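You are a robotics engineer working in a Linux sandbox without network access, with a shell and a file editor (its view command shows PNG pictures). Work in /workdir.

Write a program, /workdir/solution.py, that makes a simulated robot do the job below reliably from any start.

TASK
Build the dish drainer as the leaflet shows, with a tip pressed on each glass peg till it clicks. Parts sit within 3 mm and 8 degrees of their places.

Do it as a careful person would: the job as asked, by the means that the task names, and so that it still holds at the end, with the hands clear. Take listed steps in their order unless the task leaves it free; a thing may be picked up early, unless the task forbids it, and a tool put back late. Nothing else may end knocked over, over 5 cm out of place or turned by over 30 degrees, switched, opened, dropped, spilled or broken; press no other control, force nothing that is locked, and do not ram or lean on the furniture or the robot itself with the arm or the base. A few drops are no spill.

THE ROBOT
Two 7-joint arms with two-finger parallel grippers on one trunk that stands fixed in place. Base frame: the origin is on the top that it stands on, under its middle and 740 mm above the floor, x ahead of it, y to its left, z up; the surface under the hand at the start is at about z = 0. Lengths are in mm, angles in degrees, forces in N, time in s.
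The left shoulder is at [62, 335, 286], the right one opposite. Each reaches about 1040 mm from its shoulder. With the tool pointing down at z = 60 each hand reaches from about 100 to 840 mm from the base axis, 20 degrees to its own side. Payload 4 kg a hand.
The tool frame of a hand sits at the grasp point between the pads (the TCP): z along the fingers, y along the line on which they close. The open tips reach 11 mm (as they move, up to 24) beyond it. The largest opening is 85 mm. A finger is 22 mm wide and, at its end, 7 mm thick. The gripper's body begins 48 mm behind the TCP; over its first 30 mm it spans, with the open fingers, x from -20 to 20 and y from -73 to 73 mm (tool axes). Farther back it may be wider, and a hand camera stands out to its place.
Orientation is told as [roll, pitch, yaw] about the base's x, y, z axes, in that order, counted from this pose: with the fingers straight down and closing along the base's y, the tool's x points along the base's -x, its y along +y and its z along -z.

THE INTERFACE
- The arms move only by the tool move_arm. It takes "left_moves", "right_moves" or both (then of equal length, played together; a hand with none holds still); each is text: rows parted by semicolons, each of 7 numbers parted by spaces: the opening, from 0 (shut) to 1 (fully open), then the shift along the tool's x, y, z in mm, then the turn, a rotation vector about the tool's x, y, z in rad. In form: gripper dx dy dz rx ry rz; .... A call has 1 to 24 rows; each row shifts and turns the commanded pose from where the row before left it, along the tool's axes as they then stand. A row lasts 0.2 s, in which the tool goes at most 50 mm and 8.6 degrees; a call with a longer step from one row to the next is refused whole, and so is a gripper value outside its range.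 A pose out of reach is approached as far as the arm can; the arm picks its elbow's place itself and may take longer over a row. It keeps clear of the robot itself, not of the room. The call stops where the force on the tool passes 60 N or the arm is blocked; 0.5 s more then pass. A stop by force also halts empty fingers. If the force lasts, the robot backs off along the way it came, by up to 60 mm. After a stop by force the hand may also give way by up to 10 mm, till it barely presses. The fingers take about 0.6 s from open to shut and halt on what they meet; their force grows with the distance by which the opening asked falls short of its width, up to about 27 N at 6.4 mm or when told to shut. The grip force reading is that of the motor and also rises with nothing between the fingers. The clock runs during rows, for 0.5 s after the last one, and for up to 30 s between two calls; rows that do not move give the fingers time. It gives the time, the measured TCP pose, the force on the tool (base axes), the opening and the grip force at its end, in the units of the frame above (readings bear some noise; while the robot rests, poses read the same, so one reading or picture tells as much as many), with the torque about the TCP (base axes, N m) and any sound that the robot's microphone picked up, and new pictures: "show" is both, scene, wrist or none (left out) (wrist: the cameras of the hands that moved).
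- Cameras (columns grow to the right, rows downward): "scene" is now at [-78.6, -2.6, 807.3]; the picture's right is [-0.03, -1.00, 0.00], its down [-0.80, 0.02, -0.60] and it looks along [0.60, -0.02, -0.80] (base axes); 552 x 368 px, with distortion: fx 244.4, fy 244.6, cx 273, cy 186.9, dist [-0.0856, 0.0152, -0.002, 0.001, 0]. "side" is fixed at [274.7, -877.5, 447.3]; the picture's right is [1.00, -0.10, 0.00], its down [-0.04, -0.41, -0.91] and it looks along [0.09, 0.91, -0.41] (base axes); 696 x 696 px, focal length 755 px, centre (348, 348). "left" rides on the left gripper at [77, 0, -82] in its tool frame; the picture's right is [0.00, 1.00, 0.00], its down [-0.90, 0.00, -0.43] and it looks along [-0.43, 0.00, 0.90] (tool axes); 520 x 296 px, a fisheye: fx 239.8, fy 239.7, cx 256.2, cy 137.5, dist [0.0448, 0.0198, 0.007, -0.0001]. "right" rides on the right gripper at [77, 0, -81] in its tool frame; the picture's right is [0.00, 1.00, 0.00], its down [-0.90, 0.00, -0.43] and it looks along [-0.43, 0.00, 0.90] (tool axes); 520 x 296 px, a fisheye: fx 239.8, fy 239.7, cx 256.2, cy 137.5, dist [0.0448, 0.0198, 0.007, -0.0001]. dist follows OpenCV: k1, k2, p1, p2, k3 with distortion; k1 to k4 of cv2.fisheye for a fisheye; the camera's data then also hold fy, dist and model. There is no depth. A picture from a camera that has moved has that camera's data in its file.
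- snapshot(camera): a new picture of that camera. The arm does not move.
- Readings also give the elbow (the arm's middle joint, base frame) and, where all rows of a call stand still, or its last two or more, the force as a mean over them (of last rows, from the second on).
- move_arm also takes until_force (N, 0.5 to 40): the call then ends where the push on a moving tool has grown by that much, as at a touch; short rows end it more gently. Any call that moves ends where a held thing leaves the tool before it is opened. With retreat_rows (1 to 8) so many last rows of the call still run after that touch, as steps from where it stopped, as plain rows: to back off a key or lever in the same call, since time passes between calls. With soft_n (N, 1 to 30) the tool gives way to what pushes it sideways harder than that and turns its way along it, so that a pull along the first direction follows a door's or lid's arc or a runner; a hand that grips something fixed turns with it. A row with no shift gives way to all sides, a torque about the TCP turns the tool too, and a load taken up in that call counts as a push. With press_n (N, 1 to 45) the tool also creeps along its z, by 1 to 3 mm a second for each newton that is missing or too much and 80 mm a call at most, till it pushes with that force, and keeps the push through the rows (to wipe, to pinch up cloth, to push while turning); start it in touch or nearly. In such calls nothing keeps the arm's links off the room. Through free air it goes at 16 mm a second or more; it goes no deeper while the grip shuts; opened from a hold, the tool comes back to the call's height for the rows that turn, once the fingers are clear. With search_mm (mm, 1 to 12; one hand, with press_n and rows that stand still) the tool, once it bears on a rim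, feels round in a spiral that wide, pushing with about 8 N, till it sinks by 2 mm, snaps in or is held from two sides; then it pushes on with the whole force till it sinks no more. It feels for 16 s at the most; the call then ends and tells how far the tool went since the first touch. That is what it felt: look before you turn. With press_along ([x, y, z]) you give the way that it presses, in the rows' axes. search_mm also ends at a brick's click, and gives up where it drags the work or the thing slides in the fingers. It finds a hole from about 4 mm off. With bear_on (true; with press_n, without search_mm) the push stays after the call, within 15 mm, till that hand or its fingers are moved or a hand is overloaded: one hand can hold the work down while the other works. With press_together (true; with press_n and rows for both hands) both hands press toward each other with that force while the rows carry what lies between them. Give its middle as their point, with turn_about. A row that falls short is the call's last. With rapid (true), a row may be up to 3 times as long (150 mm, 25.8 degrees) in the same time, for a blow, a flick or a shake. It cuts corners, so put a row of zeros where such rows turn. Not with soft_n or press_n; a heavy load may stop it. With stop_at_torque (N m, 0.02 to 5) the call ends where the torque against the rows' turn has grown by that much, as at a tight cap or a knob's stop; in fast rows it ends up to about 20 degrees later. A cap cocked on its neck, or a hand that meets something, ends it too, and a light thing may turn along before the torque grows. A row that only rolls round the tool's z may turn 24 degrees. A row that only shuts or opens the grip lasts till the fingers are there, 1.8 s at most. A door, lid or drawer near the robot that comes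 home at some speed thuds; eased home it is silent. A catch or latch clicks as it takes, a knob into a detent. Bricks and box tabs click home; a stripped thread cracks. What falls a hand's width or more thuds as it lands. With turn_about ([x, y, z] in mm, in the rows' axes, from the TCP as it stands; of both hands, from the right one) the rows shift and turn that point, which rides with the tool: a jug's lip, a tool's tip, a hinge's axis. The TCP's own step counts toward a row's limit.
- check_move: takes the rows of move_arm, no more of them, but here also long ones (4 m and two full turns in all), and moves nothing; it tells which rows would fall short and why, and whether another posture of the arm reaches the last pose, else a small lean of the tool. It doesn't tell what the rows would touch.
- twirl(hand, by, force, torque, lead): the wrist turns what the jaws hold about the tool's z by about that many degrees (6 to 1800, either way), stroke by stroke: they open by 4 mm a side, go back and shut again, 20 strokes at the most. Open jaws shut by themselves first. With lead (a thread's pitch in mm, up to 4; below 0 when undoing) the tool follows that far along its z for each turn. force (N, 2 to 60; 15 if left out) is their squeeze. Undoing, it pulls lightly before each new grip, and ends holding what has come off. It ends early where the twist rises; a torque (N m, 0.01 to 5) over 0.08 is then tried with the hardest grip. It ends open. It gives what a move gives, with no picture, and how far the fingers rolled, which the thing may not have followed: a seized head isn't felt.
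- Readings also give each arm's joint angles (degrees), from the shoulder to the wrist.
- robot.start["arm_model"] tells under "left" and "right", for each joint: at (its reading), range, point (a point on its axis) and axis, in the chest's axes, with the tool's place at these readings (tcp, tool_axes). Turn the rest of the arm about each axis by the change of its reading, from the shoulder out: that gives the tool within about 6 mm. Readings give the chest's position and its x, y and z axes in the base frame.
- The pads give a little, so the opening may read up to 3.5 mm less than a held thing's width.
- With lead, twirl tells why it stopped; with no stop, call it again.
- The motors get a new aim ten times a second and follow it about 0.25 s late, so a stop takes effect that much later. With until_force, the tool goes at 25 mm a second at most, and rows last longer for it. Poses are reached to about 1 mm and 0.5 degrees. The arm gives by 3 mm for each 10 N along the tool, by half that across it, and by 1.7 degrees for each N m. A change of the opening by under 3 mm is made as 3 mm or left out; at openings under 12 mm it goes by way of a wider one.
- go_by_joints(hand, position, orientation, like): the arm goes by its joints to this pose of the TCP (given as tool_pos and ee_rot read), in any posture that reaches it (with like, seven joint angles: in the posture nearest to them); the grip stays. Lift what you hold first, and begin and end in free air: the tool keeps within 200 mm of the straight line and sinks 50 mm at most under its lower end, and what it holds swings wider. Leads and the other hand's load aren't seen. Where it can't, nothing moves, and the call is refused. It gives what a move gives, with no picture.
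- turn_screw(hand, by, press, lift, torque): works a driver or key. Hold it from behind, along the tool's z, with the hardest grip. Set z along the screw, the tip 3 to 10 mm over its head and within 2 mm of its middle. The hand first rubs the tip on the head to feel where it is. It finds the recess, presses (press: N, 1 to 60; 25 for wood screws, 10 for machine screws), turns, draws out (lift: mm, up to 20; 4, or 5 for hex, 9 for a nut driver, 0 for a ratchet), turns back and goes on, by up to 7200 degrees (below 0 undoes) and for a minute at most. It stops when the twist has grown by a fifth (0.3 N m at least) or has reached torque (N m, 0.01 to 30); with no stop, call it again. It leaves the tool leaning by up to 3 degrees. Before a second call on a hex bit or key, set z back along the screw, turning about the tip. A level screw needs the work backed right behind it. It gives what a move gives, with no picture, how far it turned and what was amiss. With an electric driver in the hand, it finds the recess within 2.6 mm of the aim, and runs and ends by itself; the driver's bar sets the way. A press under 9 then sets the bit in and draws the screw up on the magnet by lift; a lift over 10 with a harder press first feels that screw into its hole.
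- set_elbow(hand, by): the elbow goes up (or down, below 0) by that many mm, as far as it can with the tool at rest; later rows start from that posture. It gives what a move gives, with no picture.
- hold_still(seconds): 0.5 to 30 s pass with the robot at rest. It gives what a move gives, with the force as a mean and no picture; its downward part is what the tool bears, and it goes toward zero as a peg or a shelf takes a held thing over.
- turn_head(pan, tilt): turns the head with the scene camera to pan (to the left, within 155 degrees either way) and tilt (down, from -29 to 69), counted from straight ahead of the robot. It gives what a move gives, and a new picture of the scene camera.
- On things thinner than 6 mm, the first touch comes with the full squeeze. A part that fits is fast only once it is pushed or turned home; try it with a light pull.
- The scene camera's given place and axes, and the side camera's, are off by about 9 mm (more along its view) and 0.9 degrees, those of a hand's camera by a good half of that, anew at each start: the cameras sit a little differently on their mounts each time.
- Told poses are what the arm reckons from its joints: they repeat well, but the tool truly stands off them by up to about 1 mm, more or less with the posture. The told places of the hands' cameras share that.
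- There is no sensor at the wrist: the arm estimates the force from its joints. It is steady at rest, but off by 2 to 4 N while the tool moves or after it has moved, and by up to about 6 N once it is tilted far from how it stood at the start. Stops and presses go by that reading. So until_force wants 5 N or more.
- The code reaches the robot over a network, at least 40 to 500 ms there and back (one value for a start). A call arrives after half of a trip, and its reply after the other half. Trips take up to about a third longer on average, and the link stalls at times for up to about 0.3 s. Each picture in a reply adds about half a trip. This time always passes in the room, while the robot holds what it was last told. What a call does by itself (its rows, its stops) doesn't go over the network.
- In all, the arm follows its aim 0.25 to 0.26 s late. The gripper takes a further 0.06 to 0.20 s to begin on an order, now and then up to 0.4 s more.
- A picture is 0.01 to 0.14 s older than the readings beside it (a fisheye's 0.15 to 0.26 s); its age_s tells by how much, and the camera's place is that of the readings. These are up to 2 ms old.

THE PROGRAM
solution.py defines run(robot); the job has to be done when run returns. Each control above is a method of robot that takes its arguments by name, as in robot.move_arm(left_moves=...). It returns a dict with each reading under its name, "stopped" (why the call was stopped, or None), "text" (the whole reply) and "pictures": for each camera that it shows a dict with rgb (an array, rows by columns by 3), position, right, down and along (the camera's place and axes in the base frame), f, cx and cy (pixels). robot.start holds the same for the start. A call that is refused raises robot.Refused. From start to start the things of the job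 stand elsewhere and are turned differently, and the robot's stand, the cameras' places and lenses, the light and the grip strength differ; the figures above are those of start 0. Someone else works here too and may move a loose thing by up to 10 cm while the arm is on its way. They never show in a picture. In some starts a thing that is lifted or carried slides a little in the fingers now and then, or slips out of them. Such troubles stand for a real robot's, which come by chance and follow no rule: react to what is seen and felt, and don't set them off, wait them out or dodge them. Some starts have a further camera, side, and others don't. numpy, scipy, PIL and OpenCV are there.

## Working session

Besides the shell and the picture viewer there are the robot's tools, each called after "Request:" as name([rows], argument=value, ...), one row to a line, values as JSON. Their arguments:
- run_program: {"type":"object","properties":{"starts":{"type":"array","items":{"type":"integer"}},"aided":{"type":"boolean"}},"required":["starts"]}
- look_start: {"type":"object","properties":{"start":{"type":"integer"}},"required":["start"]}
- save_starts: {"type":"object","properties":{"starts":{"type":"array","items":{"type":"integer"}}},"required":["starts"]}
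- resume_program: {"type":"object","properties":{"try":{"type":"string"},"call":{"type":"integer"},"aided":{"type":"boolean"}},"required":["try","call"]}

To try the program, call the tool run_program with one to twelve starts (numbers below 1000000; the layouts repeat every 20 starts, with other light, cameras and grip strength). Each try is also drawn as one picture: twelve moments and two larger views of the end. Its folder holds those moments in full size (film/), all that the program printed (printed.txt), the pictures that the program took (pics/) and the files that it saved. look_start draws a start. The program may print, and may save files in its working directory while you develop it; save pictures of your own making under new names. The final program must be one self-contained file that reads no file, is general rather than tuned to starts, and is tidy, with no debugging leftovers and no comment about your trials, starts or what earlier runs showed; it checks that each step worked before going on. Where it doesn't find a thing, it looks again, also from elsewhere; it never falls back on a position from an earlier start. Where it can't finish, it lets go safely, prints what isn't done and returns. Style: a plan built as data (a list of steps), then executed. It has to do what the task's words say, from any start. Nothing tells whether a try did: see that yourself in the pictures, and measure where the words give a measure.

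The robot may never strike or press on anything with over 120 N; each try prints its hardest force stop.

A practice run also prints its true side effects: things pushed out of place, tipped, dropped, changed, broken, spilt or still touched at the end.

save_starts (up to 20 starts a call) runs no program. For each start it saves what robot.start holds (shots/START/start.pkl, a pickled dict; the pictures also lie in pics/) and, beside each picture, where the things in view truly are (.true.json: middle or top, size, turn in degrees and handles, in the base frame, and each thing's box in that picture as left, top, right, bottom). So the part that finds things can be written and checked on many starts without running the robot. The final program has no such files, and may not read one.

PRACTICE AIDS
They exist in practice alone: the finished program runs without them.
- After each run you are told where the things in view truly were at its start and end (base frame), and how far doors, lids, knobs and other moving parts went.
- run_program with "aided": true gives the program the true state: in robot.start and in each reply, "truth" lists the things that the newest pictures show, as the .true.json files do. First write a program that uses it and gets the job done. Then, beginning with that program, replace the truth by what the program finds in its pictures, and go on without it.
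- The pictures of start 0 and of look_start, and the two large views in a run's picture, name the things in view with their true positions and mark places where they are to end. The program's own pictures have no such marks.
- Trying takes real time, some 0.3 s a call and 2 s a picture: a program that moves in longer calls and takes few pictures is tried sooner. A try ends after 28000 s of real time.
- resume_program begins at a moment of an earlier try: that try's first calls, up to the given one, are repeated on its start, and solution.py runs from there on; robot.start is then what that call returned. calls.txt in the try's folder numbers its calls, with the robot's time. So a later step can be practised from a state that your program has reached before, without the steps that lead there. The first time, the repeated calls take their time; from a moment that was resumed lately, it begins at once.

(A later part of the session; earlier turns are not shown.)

```bash
cd /workdir && cat src/j_job.py src/z_dev.py; cat dev.py; cat mk.sh lg.sh tl.sh; cat ed.py; cat exp/res.py
```

```text
# ---------------------------------------------------------------- carrying out the plan


class Builder:
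    def __init__(self, robot):
        self.rig = Rig(robot)
        self.scene = Scene(self.rig)
        self.mover = Mover(self.rig, self.scene)
        self.lookout, self.chooser, self.handler = (
            helper(self.rig, self.scene, self.mover) for helper in (Lookout, Chooser, Handler))

    def done(self, slot):
        part = self.scene.fitted(slot.name)
        return part is not None and part.home

    def undone(self):
        return [slot for slot in PLAN if not self.done(slot)]

    def carry_out(self, slot):
        """Works on one step till it is done or has failed too often."""
        setbacks = 0
        for _ in range(24):
            if self.done(slot) or setbacks > 7 or not all(map(self.scene.fitted, slot.hosts)):
                return
            try:
                self.clear_hands()
                if not self.advance(slot):
                    return
            except Setback as setback:
                setbacks += 1
                print(f"{slot.name}: {setback}")

    def advance(self, slot):
        """Does the next thing that a step needs. False if there is nothing left to try."""
        scene, fitted = self.scene, self.scene.fitted(slot.name)
        if fitted:
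            self.secure(fitted)
            return True
        goal = scene.goal(slot)
        self.lookout.glance()
        if scene.missing() and (scene.lost_near is not None or not scene.loose(slot.kind)):
            self.lookout.search(goal[:3, 3] if scene.lost_near is None else scene.lost_near)
            return bool(scene.loose(slot.kind) or scene.fitted(slot.name))
        scene.lost_near = None
        parts = sorted(scene.loose(slot.kind), key=lambda part: np.linalg.norm(part.middle - goal[:3, 3]))
        for part in parts:
            if part.lead < CLEAR_LEAD and not part.inspected:
                self.lookout.inspect(part)
                return True
            job = self.chooser.job(part, [goal], slot.depth, steep=slot.clicks)
            if job:
                self.handler.take(job)
                self.check(self.handler.insert(job.place, slot), job.place.arm)
                return True
        job = parts and self.chooser.staging(parts)
        if job:
            self.handler.take(job)
            self.handler.set_down(job.place)
            return True
        scene.misses, self.chooser.staged = [], []
        for part in parts:
            part.lead, part.inspected = 0, False
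            scene.clutter = scene.clutter[part.kind.model.at(part.T).clearance(scene.clutter[:, :3]) > 10]
        raise Setback(f"no hand gets at a {slot.kind.name}")

    def secure(self, part):
        """Sees to a part that is in its slot but not known to be home."""
        if part.slot.clicks:
            self.check(part, self.handler.press_home(part))
        else:
            part.fast = True
            self.lookout.verify(part, [])

    def check(self, part, arm):
        view = arm.look()
        self.scene.locate(view)
        self.lookout.verify(part, [view])

    def review(self):
        """Looks whether all that was fitted still sits in its place."""
        try:
            self.clear_hands()
            views = self.lookout.overview()
            for part in [part for part in self.scene.parts if part.home]:
                self.lookout.verify(part, views)
        except Setback as setback:
            print(setback)

    def clear_hands(self):
        """Puts down what a hand still holds after a setback, or notes where it was lost."""
        for arm in self.rig.arms:
            try:
                arm.check_load()
                if arm.load:
                    self.put_away(arm)
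            except Slipped:
                self.scene.lost_near, arm.load = arm.T[:3, 3] * (1, 1, 0.2), None

    def put_away(self, arm):
        """Returns a load to a stand; if that fails, lays it in a free place; if that fails, lowers it where it is."""
        kind, picked, tries = arm.load.kind, arm.job.part, arm.job.tries
        arm.job = arm.job._replace(tries=tries + 1)
        for stand in self.scene.vacant(self.scene.stocked([kind]))[-1:]:
            place = tries == 0 and self.chooser.putting(arm, [stand.T], STAND_DEPTH)
            if place:
                return self.handler.put_back(place, stand)
        goals = [goal for rest in kind.handy or kind.rests for goal in self.chooser.free_places(picked, rest)]
        place = tries < 2 and self.chooser.putting(arm, goals + [picked.T] * (not picked.standing), 10)
        return self.handler.set_down(place) if place else self.handler.abandon(arm)

    def finish(self):
        """Empties the hands and takes them clear."""
        for action in [self.clear_hands] * 3 + [lambda arm=arm: self.mover.park(arm) for arm in self.rig.arms]:
            try:
                action()
            except Setback as setback:
                print(setback)


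def run(robot):
    builder = Builder(robot)
    try:
        builder.lookout.prepare()
        for _ in range(3):
            for slot in builder.undone():
                builder.carry_out(slot)
            builder.review()
            if not builder.undone():
                break
    except Setback as setback:
        print(setback)
    builder.finish()
    undone = [slot.name for slot in builder.undone()]
    print("Not done: " + ", ".join(undone) if undone else "The dish drainer is built.")


# ======== development hooks
import pickle as _pk, time as _tm, os as _os
np.set_printoptions(suppress=True, linewidth=200, precision=2)
cv2.setNumThreads(1)
_LOG = dict(slot=None, views=[], n=0, t0=_tm.time(), rig=None, scene=None)
def six(T): v=twist_of(T); return np.r_[v[:3],np.degrees(v[3:])].round(2)
def desc(p):
    T=p.T; return f"{p.kind.name.split()[-1]}{p.middle.round(1).tolist()} tilt{np.degrees(np.arccos(T[2,2].clip(-1,1))):.0f} yaw{np.degrees(np.arctan2(T[1,1],T[0,1]))-90:.0f} d{p.seen_from:.0f} L{p.lead:.2f}"
def say(*a):
    r=_LOG['rig']; print(f"[{r.reading['time']:.0f}s c{_LOG['n']} r{_tm.time()-_LOG['t0']:.0f} p{_tm.process_time():.0f}]",*a,file=open('log.txt','a'))
def _wrap(cls,name):
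    def deco(f):
        old=getattr(cls,name)
        setattr(cls,name,lambda *a,**k: f(old,*a,**k))
    return deco
@_wrap(Rig,'__init__')
def _(old,s,robot): old(s,robot); _LOG['rig']=s; _pk.dump({k:v for k,v in robot.start.items() if k!='pictures'},open('start.pkl','wb'))
@_wrap(Scene,'__init__')
def _(old,s,rig): old(s,rig); _LOG['scene']=s
@_wrap(Rig,'call')
def _(old,s,c,**k):
    old(s,c,**k); _LOG['n']+=1
    with open('replies.txt','a') as f: f.write(f"--- {_LOG['n']} {c} { {a:(b if len(str(b))<60 else str(b)[:60]+'..') for a,b in k.items()} }\n{s.reading['text']}\n")
    r=s.reading; extra=[l for l in r['text'].split('\n') if l and not l.startswith(('left joints allow','right joints allow','left_','right_','time','chest','head pan','truth','picture'))]
    for arm in s.arms:
        sl=_LOG['slot']
        if sl and arm.load and c=='move_arm' and f'{arm.name}_moves' in k and 'show' not in k:
            P=arm.T@arm.load.T; G=_LOG['scene'].goal(sl); d=six(inverse(G)@sl.kind.nearest(P,G))
            say('    mv',len(k[f'{arm.name}_moves'].split(';')),{a:b for a,b in k.items() if 'moves' not in a},'foot',d.round(1),'F',np.round(arm.read('contact_force'),1),'w',arm.opening,*[e.split('; the commanded')[0].replace('the force on the tool changed by as much as was asked','F')[:170] for e in extra]); return
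    if r['stopped'] or any('sound' in e for e in extra): say('    !',c,*[e[:170] for e in extra])
def _pstate(p): return dict(kind=p.kind.name,chain=[(f.T.copy(),f.expected.copy(),f.spread.copy()) for f in p.chain],seen=p.seen_from,standing=p.standing,slot=p.slot.name if p.slot else None,home=p.home,lead=p.lead,inspected=p.inspected,fast=p.fast)
@_wrap(Arm,'look')
def _(old,s):
    v=old(s); sc=_LOG['scene']; r=s.rig.reading; i=len(_LOG['views']); v.number=i; _LOG['views'].append(1)
    _os.makedirs('views',exist_ok=True)
    _pk.dump(dict(cam=s.name,pic=r['pictures'].get(s.name),reading={k:x for k,x in r.items() if k!='pictures'},error={a.name:a.error for a in s.rig.arms},mount=s.mount.T.copy(),mount0=s.mount.expected,mounts={a.name:a.mount and a.mount.T.copy() for a in s.rig.arms},asked={a.name:a.asked for a in s.rig.arms},held=s.held_width,
        kit=sc.kit.T.copy(),parts=[_pstate(p) for p in sc.parts],load=_pstate(s.load) if s.load else None,grasp=tuple(s.job.grasp) if s.job else None,clutter=sc.clutter,call=_LOG['n']),open(f'views/{i}.pkl','wb'))
    return v
@_wrap(Scene,'update')
def _(old,s,view,*a,**k):
    before=list(s.parts); t=_tm.time(); r=old(s,view,*a,**k)
    gone=[p for p in before if p not in s.parts]; new=[p for p in s.parts if p not in before]
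    if gone or new or a: say(f"  view {getattr(view,'number','-')} ({_tm.time()-t:.1f}s)",*['-'+desc(p)+';' for p in gone],*['+'+desc(p)+';' for p in new])
    return r
@_wrap(Lookout,'fit_camera')
def _(old,s,arm,views,first):
    r=old(s,arm,views,first); say('camera',arm.name,r,six(inverse(arm.mount.expected)@arm.mount.T),'kit',six(s.scene.kit.T),'err',six(arm.error)); return r
@_wrap(Lookout,'search')
def _(old,s,*a,**k):
    r=old(s,*a,**k); say('search done; missing',[k.name for k in s.scene.missing()]); return r
@_wrap(Chooser,'job')
def _(old,s,part,goals,depth,*a,**k):
    t=_tm.time(); j=old(s,part,goals,depth,*a,**k)
    f=lambda T:f"tilt{np.degrees(np.arccos(-T[2,2].clip(-1,1))):.0f} cam{np.degrees(np.arctan2(T[1,0],T[0,0])):.0f}"
    say(f'job {_tm.time()-t:.1f}s',desc(part),j and f"{j.pick.arm.name} g{[g is j.grasp for g in part.kind.grasps].index(True)} cost{j.cost:.2f} pick {f(j.pick.path[1][0])} place {f(j.place.path[1][0])}"); return j
@_wrap(Handler,'take')
def _(old,s,job):
    old(s,job); a=job.pick.arm; say('  taken w',a.held_width,'load',six(job.grasp.T@a.load.T).round(1))
@_wrap(Handler,'align')
def _(old,s,arm,*a,**k):
    e0=arm.T; l0=arm.load.T; r=old(s,arm,*a,**k); L=arm.load; m=carry(arm.T@L.T,L.kind.middle)
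    tr=[np.array(t['centre'])-m for t in s.rig.reading.get('truth') or [] if t['name']==L.kind.name]; tr=[d for d in tr if np.linalg.norm(d)<25]
    say('  align',len(_LOG['views'])-1,'load',six(arm.load.T@inverse(l0)).round(1),'tool',six(inverse(e0)@arm.T)[:3].round(1),f'ok {r:.2f}',*[f'TRUE{(d@arm.T[:3,:3]).round(1)}' for d in tr]); return r
@_wrap(Handler,'gauge')
def _(old,s,arm,slot):
    l0=arm.load.T; old(s,arm,slot); say('  gauge',six(arm.load.T@inverse(l0))[:3].round(1))
@_wrap(Scene,'forget')
def _(old,s,part): say('  FORGET',desc(part)); return old(s,part)
@_wrap(Rig,'head_view')
def _(old,s,*a):
    v=old(s,*a); _os.makedirs('views',exist_ok=True); _pk.dump(dict(pic=s.reading['pictures']['scene'],reading={k:x for k,x in s.reading.items() if k!='pictures'}),open(f"views/head{_LOG['n']}.pk",'wb')); return v
@_wrap(Handler,'insert')
def _(old,s,job,slot):
    _LOG['slot']=slot
    try: return old(s,job,slot)
    finally: _LOG['slot']=None
@_wrap(Handler,'press_home')
def _(old,s,part): say('  PRESS_HOME'); return old(s,part)
@_wrap(Handler,'set_down')
def _(old,s,place): say('  SET_DOWN',place.path[1][0][:3,3].round()); return old(s,place)
@_wrap(Scene,'misfit')
def _(old,s,part,views):
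    r=old(s,part,views); say('  misfit',part.slot.name,[v.number for v in views],r and np.round(r,1),r and round(agreement(s.refine(part,views,(2,)),1.2),2)); return r
@_wrap(Builder,'review')
def _(old,s): say('===== REVIEW'); return old(s)
class _TimeUp(BaseException): pass
@_wrap(Builder,'advance')
def _(old,s,slot):
    if s.rig.reading['time']>_LOG.get('limit',2200): raise _TimeUp()
    return old(s,slot)
_START=int(_os.getcwd().split('start')[-1]) if 'start' in _os.getcwd() else -1
_run=run
def run(robot):
    try: _run(robot)
    except _TimeUp: print('TIME UP')
    except Exception:
        import traceback; say(traceback.format_exc()); raise
@_wrap(Builder,'carry_out')
def _(old,s,slot): say('=====',slot.name); return old(s,slot)
_print=print
def print(*a,**k):
    if 'file' in k: return _print(*a,**k)
    say('PRINT',*a); _print(*a,**k)
import pickle,sys,glob,time,json
for f in sorted(glob.glob('/workdir/src/[a-y]_*.py')): exec(compile(open(f).read(),f,'exec'))
np.set_printoptions(suppress=True,linewidth=200,precision=2)
def six(T): v=twist_of(T); return np.r_[v[:3],np.degrees(v[3:])].round(2)
def draw(groups,s=2,flip=True):
    v=groups[0].view; im=cv2.resize(v.rgb[:,:,::-1],None,fx=s,fy=s,interpolation=cv2.INTER_CUBIC)
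    for e in groups:
        if e.view is not v: continue
        for p,ok in zip(v.pixels(e.points()),e.confirmed()):
            x,y=((p+.5)*s-.5).round().astype(int); im[max(y,0):y+2,max(x,0):x+2]=(0,255,0) if ok else (0,0,255)
    return np.ascontiguousarray(im[::-1,::-1]) if flip and v.fisheye else im
def montage(ims,cols,name='v/m.png'):
    H=max(i.shape[0] for i in ims);W=max(i.shape[1] for i in ims)
    ims=[np.pad(i,((0,H-i.shape[0]),(0,W-i.shape[1]),(0,0))) for i in ims]
    while len(ims)%cols: ims.append(ims[0]*0)
    cv2.imwrite(name,np.vstack([np.hstack(ims[i:i+cols]) for i in range(0,len(ims),cols)]))
def byview(groups):
    d={}
    for e in groups: d.setdefault(id(e.view),[]).append(e)
    return list(d.values())
class FR:
    class Refused(Exception): pass
def fake(s):
    r=FR(); r.start=pickle.load(open(f'shots/{s}/start.pkl','rb')); return Rig(r)
def truth(s):
    return list({(t['name'],tuple(t['centre'])):t for f in glob.glob(f'shots/{s}/pics/*.true.json') for t in json.load(open(f))['things']}.values())
def paint(view,bodies,s=2,flip=True):
    im=cv2.resize(view.rgb[:,:,::-1],None,fx=s,fy=s,interpolation=cv2.INTER_CUBIC); eye=view.T[:3,3]
    for b in bodies:
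        m=b.model.at(chained(b.chain)); P=m.outline(eye,.6/s/view.focal[0]*2)[0]
        P=P[m.cast(eye,unit(P-eye))[0]>np.linalg.norm(P-eye,axis=1)-.5]; px=view.pixels(P); px=((px[view.inside(px,0)]+.5)*s-.5).round().astype(int)
        im[px[:,1],px[:,0]]=(255,0,255)
    return np.ascontiguousarray(im[::-1,::-1]) if flip and view.fisheye else im
def desc(p):
    T=p.T; return f"{p.kind.name.split()[-1]}{p.middle.round(1).tolist()} tilt{np.degrees(np.arccos(T[2,2].clip(-1,1))):.0f} yaw{np.degrees(np.arctan2(T[1,1],T[0,1]))-90:.0f} d{p.seen_from:.0f} L{p.lead:.2f}"
KN={k.name:k for k in KINDS}
class Run:
    """replays the saved views of a run"""
    def __init__(s,run):
        s.run=run if '/' in run else 'runs/'+run; r=FR(); r.start=pickle.load(open(s.run+'/start.pkl','rb')); s.rig=Rig(r); s.scene=Scene(s.rig); s.truth=r.start.get('truth')
        s.n=len(glob.glob(s.run+'/views/*.pkl')); s.mover=Mover(s.rig,s.scene); s.lookout=Lookout(s.rig,s.scene,s.mover)
        s.rig.call=lambda *a,**k:None
    def raw(s,i): return pickle.load(open(f'{s.run}/views/{i}.pkl','rb'))
    def part(s,p):
        ch=[]
        for T,E,sp in p['chain']: f=Frame(E); f.T=T; f.spread=sp; ch.append(f)
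        q=Part(KN[p['kind']],ch,p['seen'],p['standing']); q.slot=p['slot'] and next(x for x in PLAN if x.name==p['slot']); q.home=p.get('home',True); q.lead=p.get('lead',q.lead); q.inspected=p.get('inspected',False); q.fast=p.get('fast',True); return q
    def view(s,i,state=True):
        d=s.raw(i); s.rig.reading=dict(d['reading'],pictures={d['cam']:d['pic']}); arm=[a for a in s.rig.arms if a.name==d['cam']][0]; s.arm=arm; s.d=d
        if state:
            for a in s.rig.arms: a.error=d['error'][a.name]; a.load=None
            arm.mount=Frame(d['mount']); s.scene.kit=Frame(d['kit']); s.scene.parts=[s.part(p) for p in d['parts']]; s.scene.clutter=d['clutter']
            arm.load=s.part(d['load']) if d['load'] else None; arm.job=d['grasp'] and Job(None,Grasp(*d['grasp']),None,None,0); arm.held_width=d.get('held') or arm.opening
        v=arm.look(); v.number=i; return v
    def calibrated(s):
        try: kit,mounts,errors=pickle.load(open(s.run+'/cal.pkl','rb'))
        except FileNotFoundError:
            s.scene.kit=Frame(s.raw(0)['kit'])
            for k,arm in enumerate(s.rig.arms):
                vs=[s.view(i,False) for i in range(4*k,4*k+4)]; assert s.lookout.fit_camera(arm,vs,k==0)
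            kit,mounts,errors=s.scene.kit.T,[a.mount.T for a in s.rig.arms],[a.error for a in s.rig.arms]; pickle.dump((kit,mounts,errors),open(s.run+'/cal.pkl','wb'))
        s.scene.kit=Frame(kit); s.scene.parts=s.scene.stocked()
        for a,m,e in zip(s.rig.arms,mounts,errors): a.mount=Frame(m); a.error=e
        return s
def tdesc(T): return ' '.join(f"{t['name'].split()[-1]}{[int(x) for x in t['centre']]}y{t['yaw']:.0f}t{t['tilt']}" for t in T if t['name'] not in('plate hoop','glass peg','pot divider'))
def around(v,im,point,s,r=(80,60)):
    x,y=((v.size-1-v.pixels(point))*s).astype(int); rx,ry=r[0]*s,r[1]*s; im=np.pad(im,((ry,ry),(rx,rx),(0,0))); x=np.clip(x,0,v.size[0]*s); y=np.clip(y,0,v.size[1]*s); return im[y:y+2*ry,x:x+2*rx]
def near(R,kind,p): return min((q for q in R.scene.parts if q.kind is kind),key=lambda q:np.linalg.norm(q.middle-p))
def reading_at(R,n):
    txt=open(R.run+'/replies.txt').read().split(f'--- {n} ')[1].split('\n--- ')[0]; rd=dict(R.rig.reading)
    for l in txt.split('\n'):
        k,_,x=l.partition(': ')
        if k in rd and k!='text':
            try: rd[k]=eval(x)
            except Exception: pass
    R.rig.reading=rd
    for a in R.rig.arms: a.steady=a.told
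    return txt.split('\n')[0]
def tc(T): return f"{T[:3,3].round().tolist()} tilt{np.degrees(np.arccos(-T[2,2].clip(-1,1))):.0f} cam{np.degrees(np.arctan2(T[1,0],T[0,0])):.0f}"
#!/bin/bash
# mk.sh [extra files]: builds solution.py with the development hooks
cd /workdir; for f in src/[a-y]_*.py; do cat $f; echo; echo; done > solution.py; cat src/z_dev.py "$@" >> solution.py; python3 -c "
import time;t=time.time();exec(compile(open('solution.py').read(),'s','exec'));_print('ok',round(time.time()-t,2),[(k.name,len(k.grasps),len(k.hull),len(k.skin)) for k in KINDS])"
#!/bin/bash
# lg.sh run: compact log
sed -E "s/(left|right) joints allow a turn about the tool's z of: \[[^]]*\]//; s/ r[0-9]+ p[0-9]+\]/]/; s/  +/ /g; s/\[ /[/g; s/ \]/]/g; s/-0\.( |\])/0\1/g; s/until_force/uf/" runs/$1/log.txt | grep -v "'show': 'wrist'" | cut -c1-${2:-200}
#!/bin/bash
# tl.sh run from [to]: very compact insertion log
./lg.sh $1 230 | sed -n "/===== $2/,/===== ${3:-XXX}/p" | sed -E 's/stopped in row ([0-9]+) \((left|right) hand\): /ST /; s/\{.uf.: ([0-9]+)\}/uf\1/; s/ w [0-9.]+//; s/^\[([0-9]+)s c([0-9]+)\]/\2/; s/foot \[([^ ]+ [^ ]+ [^ ]+) [^]]*\]/[\1]/; s/load \[([^ ]+ [^ ]+ [^ ]+) [^ ]+ ([^ ]+) [^]]*\]/L[\1 ry\2]/; s/ tool \[[^]]*\]//; s/the force on the tool changed.*//; s/F \[[^ ]+ [^ ]+ ([^ ]+)\]/F\1/; s/mv [0-9]+ //; s/\{\} //' | awk '/^[0-9]+ (uf[0-9]+ )?\[/{sub(/^[0-9]+ /,""); printf " | %s",$0; next}{printf "\n%s",$0}'
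import sys
def sub(f,a,b,n=1):
    p='/workdir/src/'+f; s=open(p).read(); assert s.count(a)==n,(f,a[:60],s.count(a)); open(p,'w').write(s.replace(a,b))
def block(f,start,end,new):
    "replaces from the text start up to (not including) the text end; end None: to the end of the file"
    p='/workdir/src/'+f; s=open(p).read(); assert s.count(start)==1,(f,start,s.count(start)); i=s.index(start); j=len(s) if end is None else s.index(end,i+1); open(p,'w').write(s[:i]+new+s[j:])
def restore(robot,run,i):
    import pickle,glob
    base='/workdir/runs/'+run; now=robot.start; first=pickle.load(open(base+'/start.pkl','rb'))
    robot.start=dict(first,**now); rig=Rig(robot); sc=Scene(rig); d=pickle.load(open(f'{base}/views/{i}.pkl','rb'))
    KN={k.name:k for k in KINDS}
    def part(p):
        ch=[]
        for T,E,sp in p['chain']: f=Frame(E); f.T=T; f.spread=sp; ch.append(f)
        q=Part(KN[p['kind']],ch,p['seen'],p['standing']); q.slot=p['slot'] and next(x for x in PLAN if x.name==p['slot']); q.home=p.get('home',True); q.lead=p.get('lead',q.lead); q.inspected=p.get('inspected',False); q.fast=p.get('fast',True); return q
    mounts=d.get('mounts')
    if not mounts:
        mounts={}
        for k in range(8,len(glob.glob(base+'/views/*'))): e=pickle.load(open(f'{base}/views/{k}.pkl','rb')); mounts[e['cam']]=e['mount']
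    for a in rig.arms:
        a.error=d['error'][a.name]; a.mount=Frame(mounts[a.name])
        if a.name==d['cam']:
            arm=a
            if d['load']: a.load=part(d['load']); a.job=Job(None,Grasp(*d['grasp']),None,None,0); a.held_width=d.get('held') or a.opening; a.asked=0
    sc.kit=Frame(d['kit']); sc.parts=[part(p) for p in d['parts']]; sc.clutter=d['clutter']
    return rig,sc,arm
SL={s.name:s for s in PLAN}
```

```bash
cd /workdir && for s in 40 41 42 43 44 45 46 47 48 49 54 56; do echo "== $s"; grep -E "PRINT|FORGET|SET_DOWN|PRESS_HOME|!" runs/015_start$s/log.txt | sed -E "s/ r[0-9]+ p[0-9]+\]/]/; s/(left|right) joints allow.*//" | grep -v "SET_DOWN" | cut -c1-170 | head -14; done
```

```text
== 40
[640s c269]     ! move_arm stopped in row 15 (right hand): the force on the tool changed by as much as was asked; the commanded pose now lies on the row's line, as far al
[788s c337]     ! move_arm stopped in row 14 (right hand): the force on the tool changed by as much as was asked; the commanded pose now lies on the row's line, as far al
[1501s c656] PRINT The dish drainer is built.
== 41
[630s c283]     ! move_arm stopped in row 18 (left hand): the force on the tool changed by as much as was asked; the commanded pose now lies on the row's line, as far alo
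[658s c297] PRINT tip 5: no hand gets at a peg tip
[706s c317]     ! move_arm stopped in row 17 (left hand): the force on the tool changed by as much as was asked; the commanded pose now lies on the row's line, as far alo
[732s c331] PRINT tip 5: no hand gets at a peg tip
[801s c359]     ! move_arm stopped in row 18 (right hand): the force on the tool changed by as much as was asked; the commanded pose now lies on the row's line, as far al
[816s c368]   FORGET tip[355.5, 3.0, 30.0] tilt90 yaw-90 dinf L0.00
[838s c376] PRINT tip 5: no hand gets at a peg tip
[900s c400]     ! move_arm stopped in row 18 (left hand): the force on the tool changed by as much as was asked; the commanded pose now lies on the row's line, as far alo
[920s c411]   FORGET tip[355.5, -26.6, 29.8] tilt90 yaw90 dinf L0.00
[946s c420] PRINT tip 5: no hand gets at a peg tip
[1013s c448]     ! move_arm stopped in row 19 (left hand): the force on the tool changed by as much as was asked; the commanded pose now lies on the row's line, as far al
[1083s c477]     ! move_arm stopped in row 15 (left hand): the force on the tool changed by as much as was asked; the commanded pose now lies on the row's line, as far al
[1769s c806] PRINT The dish drainer is built.
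== 42
[569s c293] PRINT tip 5: the fingers missed the peg tip
[663s c348]     ! move_arm stopped in row 5 (right hand): the held thing left the tool; the commanded pose is now the measured one
[663s c348] PRINT rail 1: the bamboo rail slipped out of the right hand
[714s c370] PRINT rail 1: the bamboo rail slipped out of the right hand
[874s c445]     ! move_arm stopped in row 6 (right hand): the held thing left the tool; the commanded pose is now the measured one
[874s c445] PRINT hoop 1: the plate hoop slipped out of the right hand
[1752s c750] PRINT hoop 6: no hand gets at a plate hoop
[1762s c753] PRINT hoop 6: no hand gets at a plate hoop
[1776s c756] PRINT hoop 6: no hand gets at a plate hoop
[1783s c759] PRINT hoop 6: no hand gets at a plate hoop
[1799s c763] PRINT hoop 6: no hand gets at a plate hoop
[1812s c767] PRINT hoop 6: no hand gets at a plate hoop
[1827s c770] PRINT hoop 6: no hand gets at a plate hoop
[1836s c773] PRINT hoop 6: no hand gets at a plate hoop
== 43
[1182s c542] PRINT The dish drainer is built.
== 44
[568s c278] PRINT tip 5: the left arm has no free way to its goal
[568s c278] PRINT tip 5: the left arm has no free way to its goal
[568s c278] PRINT tip 5: the left arm has no free way to its goal
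[574s c279]     ! move_arm stopped in row 17 (left hand): the force on the tool changed by as much as was asked; the commanded pose now lies on the row's line, as far alo
[577s c282]   FORGET tip[152.0, -313.0, 9.4] tilt0 yaw-210 dinf L0.00
[1172s c576] PRINT The dish drainer is built.
== 45
[169s c35]   FORGET tip[200.2, -93.2, 8.6] tilt90 yaw-269 d386 L-0.09
[550s c218] PRINT tip 3: no hand gets at a peg tip
[692s c268]     ! move_arm stopped in row 11 (left hand): the force on the tool changed by as much as was asked; the commanded pose now lies on the row's line, as far alo
[711s c278] PRINT tip 3: no hand gets at a peg tip
[833s c316]     ! move_arm stopped in row 19 (left hand): the force on the tool changed by as much as was asked; the commanded pose now lies on the row's line, as far alo
[866s c330] PRINT tip 3: no hand gets at a peg tip
[932s c351] PRINT tip 3: no hand gets at a peg tip
[1072s c392]     ! move_arm stopped in row 20 (right hand): the force on the tool changed by as much as was asked; the commanded pose now lies on the row's line, as far a
[1125s c413] PRINT tip 3: go_by_joints was refused: it found no way there; nothing moved
[1141s c418]     ! move_arm stopped in row 19 (right hand): the force on the tool changed by as much as was asked; the commanded pose now lies on the row's line, as far a
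[1194s c439] PRINT tip 3: go_by_joints was refused: it found no way there; nothing moved
[1212s c445]     ! move_arm stopped in row 17 (right hand): the force on the tool changed by as much as was asked; the commanded pose now lies on the row's line, as far a
[1279s c471] PRINT tip 4: go_by_joints was refused: it found no way there; nothing moved
[1282s c472] PRINT tip 4: go_by_joints was refused: it found no way there; nothing moved
== 46
[652s c262] PRINT tip 4: the peg tip slipped out of the left hand
[727s c289]     ! move_arm stopped in row 17 (left hand): the force on the tool changed by as much as was asked; the commanded pose now lies on the row's line, as far alo
[773s c310] PRINT tip 4: no hand gets at a peg tip
[896s c354]     ! move_arm stopped in row 17 (left hand): the force on the tool changed by as much as was asked; the commanded pose now lies on the row's line, as far alo
[936s c368] PRINT tip 4: no hand gets at a peg tip
[1088s c431]     ! move_arm stopped in row 16 (left hand): the force on the tool changed by as much as was asked; the commanded pose now lies on the row's line, as far al
[1121s c445] PRINT tip 5: no hand gets at a peg tip
[1190s c472]     ! move_arm stopped in row 17 (right hand): the force on the tool changed by as much as was asked; the commanded pose now lies on the row's line, as far a
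[1226s c486] PRINT tip 5: no hand gets at a peg tip
[1302s c514]     ! move_arm stopped in row 18 (right hand): the force on the tool changed by as much as was asked; the commanded pose now lies on the row's line, as far a
[1350s c532] PRINT tip 5: no hand gets at a peg tip
[1421s c560]     ! move_arm stopped in row 19 (right hand): the force on the tool changed by as much as was asked; the commanded pose now lies on the row's line, as far a
[1456s c574] PRINT tip 5: no hand gets at a peg tip
[1500s c594]     ! move_arm stopped in row 19 (right hand): the force on the tool changed by as much as was asked; the commanded pose now lies on the row's line, as far a
== 47
[728s c309] PRINT tip 5: the fingers missed the peg tip
[777s c331] PRINT tip 5: the peg tip did not touch where it should
[926s c397]     ! move_arm stopped in row 6 (right hand): the held thing left the tool; the commanded pose is now the measured one
[926s c397] PRINT rail 1: the bamboo rail slipped out of the right hand
[999s c421]     ! move_arm stopped in row 6 (right hand): the held thing left the tool; the commanded pose is now the measured one
[999s c421] PRINT rail 1: the bamboo rail slipped out of the right hand
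[1614s c684] PRINT The dish drainer is built.
== 48
[514s c196]   FORGET tip[282.1, -275.7, 20.7] tilt0 yaw0 d387 L0.09
[514s c196]   FORGET tip[190.0, -205.8, 10.0] tilt0 yaw0 d363 L0.03
[514s c196] PRINT tip 2: things are not as they were last seen round the peg tip
[822s c343]   FORGET rail[289.3, 251.6, 38.9] tilt85 yaw1 d417 L0.01
[1011s c416]   FORGET hoop[415.3, 172.6, 59.8] tilt0 yaw0 d0 L1.00
[1011s c416] PRINT hoop 1: things are not as they were last seen round the plate hoop
[1024s c420]   FORGET hoop[394.0, 168.9, 67.0] tilt12 yaw1 d200 L0.10
[1066s c440] PRINT hoop 1: the plate hoop did not touch where it should
[1093s c452]     ! move_arm stopped in row 11 (right hand): the force on the tool changed by as much as was asked; the commanded pose now lies on the row's line, as far a
[1149s c479] PRINT hoop 1: the plate hoop did not touch where it should
[1225s c514]   FORGET hoop[415.2, 206.6, 59.8] tilt0 yaw0 d0 L1.00
[1225s c514] PRINT hoop 2: things are not as they were last seen round the plate hoop
[1238s c518]   FORGET hoop[401.8, 203.3, 60.8] tilt1 yaw1 d201 L0.22
[1294s c543]   FORGET hoop[415.2, 240.6, 59.8] tilt0 yaw0 d0 L1.00
== 49
[688s c285]     ! move_arm stopped in row 13 (left hand): the force on the tool changed by as much as was asked; the commanded pose now lies on the row's line, as far alo
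[754s c312] PRINT tip 5: go_by_joints was refused: it found no way there; nothing moved
[756s c313] PRINT tip 5: go_by_joints was refused: it found no way there; nothing moved
[769s c317]     ! move_arm stopped in row 18 (right hand): the force on the tool changed by as much as was asked; the commanded pose now lies on the row's line, as far al
[828s c343] PRINT tip 5: go_by_joints was refused: it found no way there; nothing moved
[844s c348]     ! move_arm stopped in row 18 (right hand): the force on the tool changed by as much as was asked; the commanded pose now lies on the row's line, as far al
[915s c373] PRINT tip 5: go_by_joints was refused: it found no way there; nothing moved
[933s c378]     ! move_arm stopped in row 18 (right hand): the force on the tool changed by as much as was asked; the commanded pose now lies on the row's line, as far al
[954s c389] PRINT tip 5: no hand gets at a peg tip
[1014s c410] PRINT tip 5: go_by_joints was refused: it found no way there; nothing moved
[1030s c415]     ! move_arm stopped in row 19 (right hand): the force on the tool changed by as much as was asked; the commanded pose now lies on the row's line, as far a
[1115s c444]     ! move_arm stopped in row 15 (right hand): the force on the tool changed by as much as was asked; the commanded pose now lies on the row's line, as far a
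[1447s c582]     ! move_arm stopped in row 5 (left hand): the held thing left the tool; the commanded pose is now the measured one
[1447s c582] PRINT rail 2: the bamboo rail slipped out of the left hand
== 54
[631s c301]     ! move_arm stopped in row 14 (left hand): the force on the tool changed by as much as was asked; the commanded pose now lies on the row's line, as far alo
[644s c310]   FORGET tip[355.8, 303.0, 29.9] tilt90 yaw90 dinf L0.00
[654s c315] PRINT tip 5: no hand gets at a peg tip
[699s c335]     ! move_arm stopped in row 17 (left hand): the force on the tool changed by as much as was asked; the commanded pose now lies on the row's line, as far alo
[728s c349] PRINT tip 5: no hand gets at a peg tip
[810s c384]     ! move_arm stopped in row 16 (left hand): the force on the tool changed by as much as was asked; the commanded pose now lies on the row's line, as far alo
[1397s c687] PRINT The dish drainer is built.
== 56
[594s c281] PRINT tip 5: go_by_joints was refused: it found no way there; nothing moved
[603s c285]     ! move_arm stopped in row 18 (left hand): the force on the tool changed by as much as was asked; the commanded pose now lies on the row's line, as far alo
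[649s c307] PRINT tip 5: go_by_joints was refused: it found no way there; nothing moved
[658s c311]     ! move_arm stopped in row 19 (left hand): the force on the tool changed by as much as was asked; the commanded pose now lies on the row's line, as far alo
[705s c333] PRINT tip 5: go_by_joints was refused: it found no way there; nothing moved
[714s c337]     ! move_arm stopped in row 20 (left hand): the force on the tool changed by as much as was asked; the commanded pose now lies on the row's line, as far alo
[764s c360] PRINT tip 5: go_by_joints was refused: it found no way there; nothing moved
[774s c364]     ! move_arm stopped in row 19 (left hand): the force on the tool changed by as much as was asked; the commanded pose now lies on the row's line, as far alo
[821s c385] PRINT tip 5: go_by_joints was refused: it found no way there; nothing moved
[830s c389]     ! move_arm stopped in row 19 (left hand): the force on the tool changed by as much as was asked; the commanded pose now lies on the row's line, as far alo
[878s c411] PRINT tip 5: go_by_joints was refused: it found no way there; nothing moved
[887s c415]     ! move_arm stopped in row 18 (left hand): the force on the tool changed by as much as was asked; the commanded pose now lies on the row's line, as far alo
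[961s c446]     ! move_arm stopped in row 14 (left hand): the force on the tool changed by as much as was asked; the commanded pose now lies on the row's line, as far alo
[1048s c480]     ! move_arm stopped in row 14 (left hand): the force on the tool changed by as much as was asked; the commanded pose now lies on the row's line, as far al
```

```bash
cd /workdir && ./lg.sh 015_start44 170 | sed -n '/===== tip 5/,/===== rail 1/p' | grep -v " mv " | head -30; echo; ./tl.sh 015_start47 "tip 5" "rail 1" | cut -c1-260 | head -30
```

```text
[551s c271] ===== tip 5
[552s c272] job 1.1s tip[152.4, -312.4, 10.0] tilt0 yaw-0 d169 L0.61 left g6 cost1.59 pick tilt15 cam-30 place tilt15 cam30
[560s c274] view 52 (2.6s) -tip[151.8, -312.9, 10.1] tilt0 yaw-0 d169 L0.61; +tip[151.8, -312.9, 10.1] tilt0 yaw-0 d169 L0.53;
[568s c278] taken w 14.4 load [-0.2 0. 1.3 0. 0 0.]
[568s c278] PRINT tip 5: the left arm has no free way to its goal
[568s c278] SET_DOWN [156. -315. 27.]
[568s c278] PRINT tip 5: the left arm has no free way to its goal
[568s c278] SET_DOWN [156. -315. 27.]
[568s c278] PRINT tip 5: the left arm has no free way to its goal
[574s c279] ! move_arm stopped in row 17 (left hand): the force on the tool changed by as much as was asked; the commanded pose now lies on the row's line, as far along a
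[577s c282] FORGET tip[152.0, -313.0, 9.4] tilt0 yaw-210 dinf L0.00
[586s c286] view 53 (1.1s) +tip[152.6, -312.8, 10.1] tilt0 yaw-0 d288 L0.18;
[586s c286] search done; missing []
[595s c290] view 54 (0.8s)
[596s c291] job 0.7s tip[152.2, -312.5, 10.0] tilt0 yaw-0 d194 L0.59 left g6 cost1.72 pick tilt15 cam60 place tilt15 cam60
[609s c296] view 55 (0.9s)
[617s c300] taken w 14.4 load [-0.8 0. 0.4 0. -0.1 0.]
[623s c304] align 56 load [-0.8 0.1 -0.4 0 0 0.] tool [0. -0.4 -0.1] ok 0.88
[626s c306] align 57 load [0.2 -0.1 -0.2 0.1 0.1 0] tool [0.3 0.1 -0.6] ok 0.71
[632s c309] gauge [-1.2 0. 1.9]
[633s c310] align 58 load [0.2 0. -0.2 0 0.2 0] tool [-0.2 0.1 0] ok 0.75
[648s c321] misfit tip 5 [59] [0.9 0.9] 1.0
[648s c321] ===== rail 1


299 ===== tip 5
300 job 1.0s tip[111.4, -257.5, 10.1] tilt0 yaw0 d214 L0.44 left g6 cost1.80 pick tilt15 cam120 place tilt15 cam180
304 view 62 (2.3s)
309 PRINT tip 5: the fingers missed the peg tip
314 job 1.3s tip[111.2, -258.2, 10.1] tilt0 yaw-0 d173 L0.00 left g15 cost1.93 pick tilt30 cam120 place tilt30 cam180
319 view 63 (4.7s) -tip[110.8, -259.9, 10.1] tilt0 yaw-0 d176 L0.00; +tip[110.8, -259.9, 10.1] tilt0 yaw-0 d175 L0.16;
323 taken L[-0.5 0. 0.5 ry0.2] | [-302. -167.5 15.6] F1.1 | [-0.1 0. 24.4] F-0.2
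327 align 64 L[4.9 0. 8.6 ry0.] ok 0.62 | uf7 [0. 0.3 16.4] F0.
329 align 65 L[2.5 -0.1 0.2 ry0.1] ok 0.74 | uf7 [0.2 3.6 11.9] F0. | uf7 [0.8 3. 0.] F1.2
331 PRINT tip 5: the peg tip did not touch where it should
331 SET_DOWN [301. 95. 60.]
335 align 66 L[-4.7 0.3 1.2 ry-0.2] ok 0.16
346 view 67 (2.5s) -tip[305.0, 97.4, 31.1] tilt0 yaw60 d194 L0.00; +tip[305.0, 97.4, 31.1] tilt0 yaw-0 d195 L0.12;
350 view 68 (2.1s)
351 job 1.1s tip[304.5, 98.0, 31.1] tilt0 yaw-0 d197 L0.44 left g0 cost0.63 pick tilt0 cam-30 place tilt1 cam-60
356 view 69 (7.9s)
360 taken L[0.6 0. -0.4 ry-0.2] | [-107.5 165. 16.4] F2.6 | [0.5 0.1 24.2] F0.6
364 align 70 L[-0.7 0 0.1 ry-0.8] ok 0.83 | uf7 [-0.1 0.5 15.1] F0.7
366 align 71 L[0 0. 0 ry0.1] ok 0.83 | uf7 [-2.4 -1.6 12.] F0.5 | uf7 [-2.6 -2.4 9.4] F2.3 ST F | [-3.3 -1.6 13.6] F1.5
369 gauge [-0.2 0 0.2]
370 align 72 L[0. 0 0. ry0] ok 0.84 | uf7 [0.3 0.7 12.4] F0.6 | uf7 [0.2 0 5.9] F5.8 | [-0.3 0 4.4] F7.3 | [0.2 0.5 4.] F8.9 | [0.4 0.3 3.] F11.4 | [-0.9 1.3 -1.1] F8.5 heard: snap | [-0.4 1.8 -1.] F6.9
380 misfit tip 5 [73] [-1.7 0.2] 1.0
380 ===== rail 1
```

```bash
cd /workdir && ./lg.sh 015_start44 200 | grep align | sed -E 's/.*align ([0-9]+) load.* tool (\[[^]]*\]) ok.*/\1\2/' | tr '\n' ' '; echo; ./lg.sh 015_start42 170 | sed -n '/===== tip 5/,/===== rail 1/p' | grep -v " mv " | head -12
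```

```text
11[-0.1 0.2 -0.6] 12[0.1 -0.2 0.1] 15[-0.3 0.3 0.4] 16[-0.1 -0.1 -0.2] 19[0 0.1 -0.6] 20[0.1 -0.1 -0.4] 23[-0.1 0.5 0] 24[0.1 -0.4 0.1] 27[-0.3 0.3 0.4] 28[0.2 -0.1 -0.5] 32[-0.1 0.6 -0.4] 33[-0.1 0.1 -0.3] 34[0.3 0 -0.3] 37[-0.5 0.4 1.] 38[-0.1 0.2 0.4] 39[0.2 -0.3 -0.2] 42[-0.1 -0.2 0.4] 43[0.2 0 -0.1] 44[0.2 -0.2 0.] 47[0.3 0.1 -0.4] 48[0. 0.2 -0.2] 49[-0.2 0 0.4] 50[0 -0.2 -0.4] 56[0. -0.4 -0.1] 57[0.3 0.1 -0.6] 58[-0.2 0.1 0] 62[-0.3 0.1 0.2] 63[0.1 0.4 0.] 67[-0.4 0.4 0.3] 68[-0.3 0.4 -0.1] 71[-0.1 -0.4 0.4] 72[0.2 0 -0.1] 75[0. -0.2 0.] 76[0.3 0. -0.1] 79[-0.1 -0.1 0.3] 80[0.1 -0.3 0] 81[0.1 0.2 0.2] 82[-0.1 0.1 -0.1] 85[0. -0.2 -0.3] 86[-0.2 0.1 -0.1] 87[-0.2 -0.2 0.3] 88[0.1 0.2 0.1] 91[0. -0.4 -0.1] 92[-0.2 -0.2 -0.2] 95[0.4 0.1 0.4] 96[0.1 -0.2 0.1] 99[-0.2 -0.6 -0.2] 100[0 0 -0.5] 101[1.6 -1.9 0.5] 104[-0.3 -1.8 -0.9] 105[1.1 -0.4 -0.6] 
[551s c284] ===== tip 5
[553s c285] job 0.5s tip[135.9, -255.9, 10.2] tilt0 yaw-0 d193 L0.53 left g6 cost1.22 pick tilt15 cam-30 place tilt15 cam30
[559s c288] view 56 (1.6s)
[569s c293] PRINT tip 5: the fingers missed the peg tip
[577s c299] view 57 (0.9s) -tip[134.2, -255.4, 10.2] tilt0 yaw-0 d177 L0.00; +tip[134.2, -255.4, 10.2] tilt0 yaw-0 d177 L0.30;
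[579s c300] job 0.7s tip[134.2, -255.4, 10.2] tilt0 yaw-0 d177 L0.30 left g6 cost1.23 pick tilt15 cam30 place tilt15 cam30
[587s c305] view 58 (1.6s) -tip[133.9, -255.7, 10.1] tilt0 yaw-0 d154 L0.30; +tip[133.9, -255.7, 10.1] tilt0 yaw-0 d153 L0.49;
[596s c309] taken w 14.8 load [-0.7 0. -0.3 0. 0. 0.]
[602s c313] align 59 load [-0.5 0 -0.5 0 0.1 0.] tool [0.2 0.3 0.3] ok 0.50
[605s c315] align 60 load [0.2 0.2 -0.3 0. 0 0] tool [0. -0.1 -0.2] ok 0.56
[611s c318] gauge [-0.1 0 0.1]
[612s c319] align 61 load [0. -0.2 -0.2 0 0. 0.] tool [0. 0.2 -0.1] ok 0.48
```

```bash
cd /workdir && ./lg.sh 015_start44 150 | sed -n '/===== pot/,/REVIEW/p' | sed -E 's/the force on the tool changed.*//' | head -50; grep -A12 "^--- 29[0-3] " runs/015_start42/replies.txt | grep -E "^---|left_tool_pos|left_contact|left_gripper_w|stopped" | cut -c1-160
```

```text
[1020s c519] ===== pot
[1022s c520] job 0.2s pot[356.5, -174.6, 49.4] tilt1 yaw-0 d351 L0.35 left g1 cost0.82 pick tilt1 cam-0 place tilt0 cam-0
[1028s c523] view 98 (16.2s) -pot[356.5, -175.7, 49.4] tilt1 yaw-0 d187 L0.35; +pot[356.5, -175.7, 49.4] tilt1 yaw-0 d189 L2.52;
[1048s c527] taken w 56.0 load [0. 0. -0.4 0. 0.1 0.]
[1049s c528] mv 3 {} foot [1. -125.2 103. -0.8 0.3 -0.2] F [-1.1 -0.1 0.3] w 56.0
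[1052s c530] mv 3 {} foot [-0.3 -0.4 26.6 0. 0.1 0.3] F [-0.5 0.1 -0.7] w 56.0
[1053s c531] align 99 load [0 0.2 -0.3 0.5 0.4 -0.1] tool [-0.2 -0.6 -0.2] ok 0.83 TRUE[0.4 0.3 0.1]
[1057s c532] mv 4 {'uf': 7} foot [-0.3 0.4 19.8 0.2 -0.3 0] F [-0.3 0. -0.7] w 56.0
[1058s c533] align 100 load [0. 0. -0.1 0.1 0.1 0] tool [0 0 -0.5] ok 0.83 TRUE[0.7 0.2 0.4]
[1064s c534] mv 2 {} foot [2.1 2.9 23.1 5.8 -3.7 -0.4] F [0.4 -0.5 -0.8] w 56.0
[1065s c535] mv 5 {'uf': 7} foot [2.8 2.6 15.8 6.2 -4.2 0.1] F [-0.5 0.3 -0.3] w 56.0
[1068s c536] mv 13 {} foot [-1.7 -1.2 10.2 0.1 -0.1 -0.2] F [1.8 0.7 0.5] w 56.0
[1070s c537] mv 5 {'uf': 7} foot [-1.7 -1.4 5.6 -0.3 0 -0.2] F [0.9 0.5 1.8] w 56.0
[1072s c538] mv 8 {'uf': 9} foot [-1.7 -1.2 2.7 -0.2 -0.2 -0.3] F [-0.5 0.7 1.9] w 56.0 stopped in row 6 (left hand): F
[1073s c539] align 101 load [0.8 -0.1 0.1 -0.7 -3.1 0.3] tool [1.6 -1.9 0.5] ok 0.79 TRUE[-1.2 1.5 -0.8]
[1078s c540] mv 1 {} foot [-3.3 0 2.3 -0.7 2.9 -0.4] F [-2.1 1.1 2.5] w 56.0
[1082s c543] misfit pot [102] [0 0.9] 0.89
[1082s c543] ===== divider
[1082s c543] job 0.1s divider[358.0, -285.1, 58.2] tilt0 yaw-0 d0 L1.00 left g0 cost0.70 pick tilt0 cam-90 place tilt1 cam-90
[1094s c546] view 103 (0.2s)
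[1101s c550] taken w 12.0 load [0. 0.2 0.5 -0.2 0. 0.]
[1103s c551] mv 3 {} foot [10.6 -232.4 98.2 0.3 0.6 1.5] F [0.5 0.2 -0.5] w 12.0
[1108s c553] mv 2 {} foot [0.5 -0.4 85.6 0.1 0. -0.1] F [-0.3 0.2 0.2] w 12.0
[1109s c554] align 104 load [-0.1 0 0.7 -0.3 -0.9 0.1] tool [-0.3 -1.8 -0.9] ok 0.86 TRUE[3.3 1.5 -1.]
[1111s c555] mv 4 {'uf': 7} foot [0.2 0.9 78.5 0.2 0 0.1] F [0.2 -1. -0.6] w 12.0
[1112s c556] align 105 load [0.2 0 -0.3 0. -0.1 0.] tool [1.1 -0.4 -0.6] ok 0.82 TRUE[1.3 2.3 0.3]
[1115s c557] mv 4 {'uf': 7} foot [-0.2 -0.5 75.3 -0.2 -0.2 0.2] F [0.1 -1.2 -0.6] w 12.0
[1118s c558] mv 10 {'uf': 7} foot [0 -0.2 66.1 -0.2 -0.2 0.2] F [0.1 -0.7 -0.4] w 12.0
[1123s c559] mv 24 {'uf': 9} foot [0.2 -0.3 29.8 0. -0.2 0.2] F [-0.6 -0.4 1.] w 12.0
[1128s c560] mv 24 {'uf': 9} foot [0.4 -1.4 -0.1 0.1 -0.2 0.2] F [-0.2 1.2 1.8] w 12.0 stopped in row 24 (left hand): F
[1129s c561] mv 1 {} foot [0.4 -1.4 -0.1 0. -0.2 0.2] F [-0.2 0.7 2.] w 12.0
[1133s c564] misfit divider [106] [0.1 0.3] 0.93
[1133s c564] ===== REVIEW
--- 290 move_arm {'left_moves': '0.36235 0.00600 0.08635 1.83807 0.00009 0.00005 0.00022; 0.3..', 'until_force': 9}
left_tool_pos: [145.0, -260.5, 48.0]
left_contact_force: [0.4, -0.9, 1.2]
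left_gripper_width: 31.2
--- 291 move_arm {'left_moves': '0.00000 0.00000 0.00000 0.00000 0.00000 0.00000 0.00000; 0.0..'}
left_tool_pos: [145.0, -260.5, 48.0]
left_contact_force: [0.3, -1.0, 1.2]
left_gripper_width: 0.0
--- 292 move_arm {'left_moves': '0.36235 0.00000 0.00000 0.00000 0.00000 0.00000 0.00000; 0.3..'}
left_tool_pos: [145.0, -260.5, 47.9]
left_contact_force: [0.3, -0.9, 1.2]
left_gripper_width: 30.8
--- 293 move_arm {'left_moves': '0.36235 -0.14974 0.22301 -7.94834 0.00037 0.00022 0.00087; 0..'}
left_tool_pos: [149.9, -263.9, 72.0]
left_contact_force: [-0.4, -1.1, -1.4]
left_gripper_width: 30.8
```

```bash
cd /workdir && awk '/^--- 28[7-9] |^--- 290 /{p=1} /^--- 291 /{p=0} p' runs/015_start42/replies.txt | grep -vE "^right|^chest|^head|^truth|torque|grip_force" | cut -c1-330; awk '/^--- 30[4-7] /{p=1} /^--- 308 /{p=0} p' runs/015_start47/replies.txt | grep -vE "^right|^chest|^head|^truth|torque|grip_force" | cut -c1-330
```

```text
--- 287 move_arm {'left_moves': '0.36235 -21.25826 12.15297 4.70417 0.00405 -0.00222 0.00183;..'}
time: 557.8
left_tool_pos: [151.2, -264.4, 72.0]
left_ee_rot: [-0.6, -15.4, 149.8]
left_contact_force: [0.3, -1.0, 0.5]
left_gripper_width: 31.2
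left_joint angles: [75.3, 60.9, -1.2, 51.6, -9.7, 78.9, -42.9]
left_elbow: [158.0, -24.0, 490.0]
left joints allow a turn about the tool's z of: [0.0, -120.0]
--- 288 move_arm {'left_moves': '0.36235 0.00000 0.00000 0.00000 0.00000 0.00000 0.00000; 0.3..', 'show': 'wrist'}
time: 558.7
left_tool_pos: [151.3, -264.3, 72.0]
left_ee_rot: [-0.6, -15.3, 149.9]
left_contact_force: [0.3, -1.0, 0.4]
left_mean force: [0.33, -0.88, 0.48]
left_gripper_width: 31.2
left_joint angles: [75.3, 60.9, -1.2, 51.7, -9.7, 78.8, -42.9]
left_elbow: [158.2, -23.9, 491.0]
left joints allow a turn about the tool's z of: [0.0, -120.0]
--- 289 move_arm {'left_moves': '0.36235 -1.50871 0.39021 31.68978 -0.00899 0.00238 -0.00245', 'until_force': 9}
time: 561.7
left_tool_pos: [145.0, -260.3, 49.0]
left_ee_rot: [-0.1, -15.2, 150.2]
left_contact_force: [-0.5, -0.8, 0.0]
left_gripper_width: 31.2
left_joint angles: [75.5, 61.3, -1.4, 55.3, -10.1, 74.2, -42.8]
left_elbow: [157.9, -26.0, 488.0]
left hand out of reach, approached as far as the arm can: row 1 (row 1: the arm would meet the robot's body; short by 8.0 mm and 0.0 degrees)
left joints allow a turn about the tool's z of: [0.0, -120.0]
--- 290 move_arm {'left_moves': '0.36235 0.00600 0.08635 1.83807 0.00009 0.00005 0.00022; 0.3..', 'until_force': 9}
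time: 564.6
left_tool_pos: [145.0, -260.5, 48.0]
left_ee_rot: [-0.1, -15.2, 150.2]
left_contact_force: [0.4, -0.9, 1.2]
left_gripper_width: 31.2
left_joint angles: [75.5, 61.3, -1.4, 55.4, -10.1, 74.1, -42.8]
left_elbow: [157.9, -26.0, 488.0]
left joints allow a turn about the tool's z of: [0.0, -120.0]
--- 304 move_arm {'left_moves': '0.36235 0.00000 0.00000 0.00000 0.00000 0.00000 0.00000; 0.3..', 'show': 'wrist'}
time: 716.3
left_tool_pos: [103.5, -242.5, 72.0]
left_ee_rot: [0.1, -14.4, -59.7]
left_contact_force: [-0.7, -0.7, 0.9]
left_mean force: [-0.83, -0.81, 0.98]
left_gripper_width: 30.3
left_joint angles: [78.6, 44.3, -17.6, 92.1, 33.8, 36.9, 123.6]
left_elbow: [122.8, 44.1, 588.1]
left joints allow a turn about the tool's z of: [70.0, -10.0]
--- 305 move_arm {'left_moves': '0.36235 -0.45462 -0.75422 31.13156 0.00465 -0.01026 0.00414', 'until_force': 9}
time: 720.6
left_tool_pos: [106.6, -250.7, 41.2]
left_ee_rot: [-0.3, -15.2, -60.0]
left_contact_force: [-1.2, -1.2, 1.1]
left_gripper_width: 30.3
left_joint angles: [79.5, 47.6, -15.6, 92.5, 36.3, 32.3, 121.6]
left_elbow: [122.0, 26.8, 570.8]
left joints allow a turn about the tool's z of: [10.0, 0.0]
--- 306 move_arm {'left_moves': '0.36235 0.00347 0.02416 1.97775 -0.00052 0.00053 -0.00013; 0..', 'until_force': 9}
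time: 722.9
left_tool_pos: [106.7, -250.2, 40.5]
left_ee_rot: [-0.3, -15.3, -60.0]
left_contact_force: [-1.1, -1.2, 1.2]
left_gripper_width: 30.3
left_joint angles: [79.6, 47.6, -15.6, 92.5, 36.4, 32.2, 121.5]
left_elbow: [122.0, 26.8, 570.8]
left joints allow a turn about the tool's z of: [10.0, 0.0]
--- 307 move_arm {'left_moves': '0.00000 0.00000 0.00000 0.00000 0.00000 0.00000 0.00000; 0.0..'}
time: 724.3
left_tool_pos: [106.4, -251.0, 42.5]
left_ee_rot: [-0.4, -15.4, -60.0]
left_contact_force: [-2.1, -1.6, 3.3]
left_mean force: [-1.74, -1.41, 2.76]
left_gripper_width: 0.0
left_joint angles: [79.5, 47.4, -15.6, 92.5, 36.4, 32.3, 121.6]
left_elbow: [122.0, 27.0, 572.1]
left joints allow a turn about the tool's z of: [10.0, 0.0]
```

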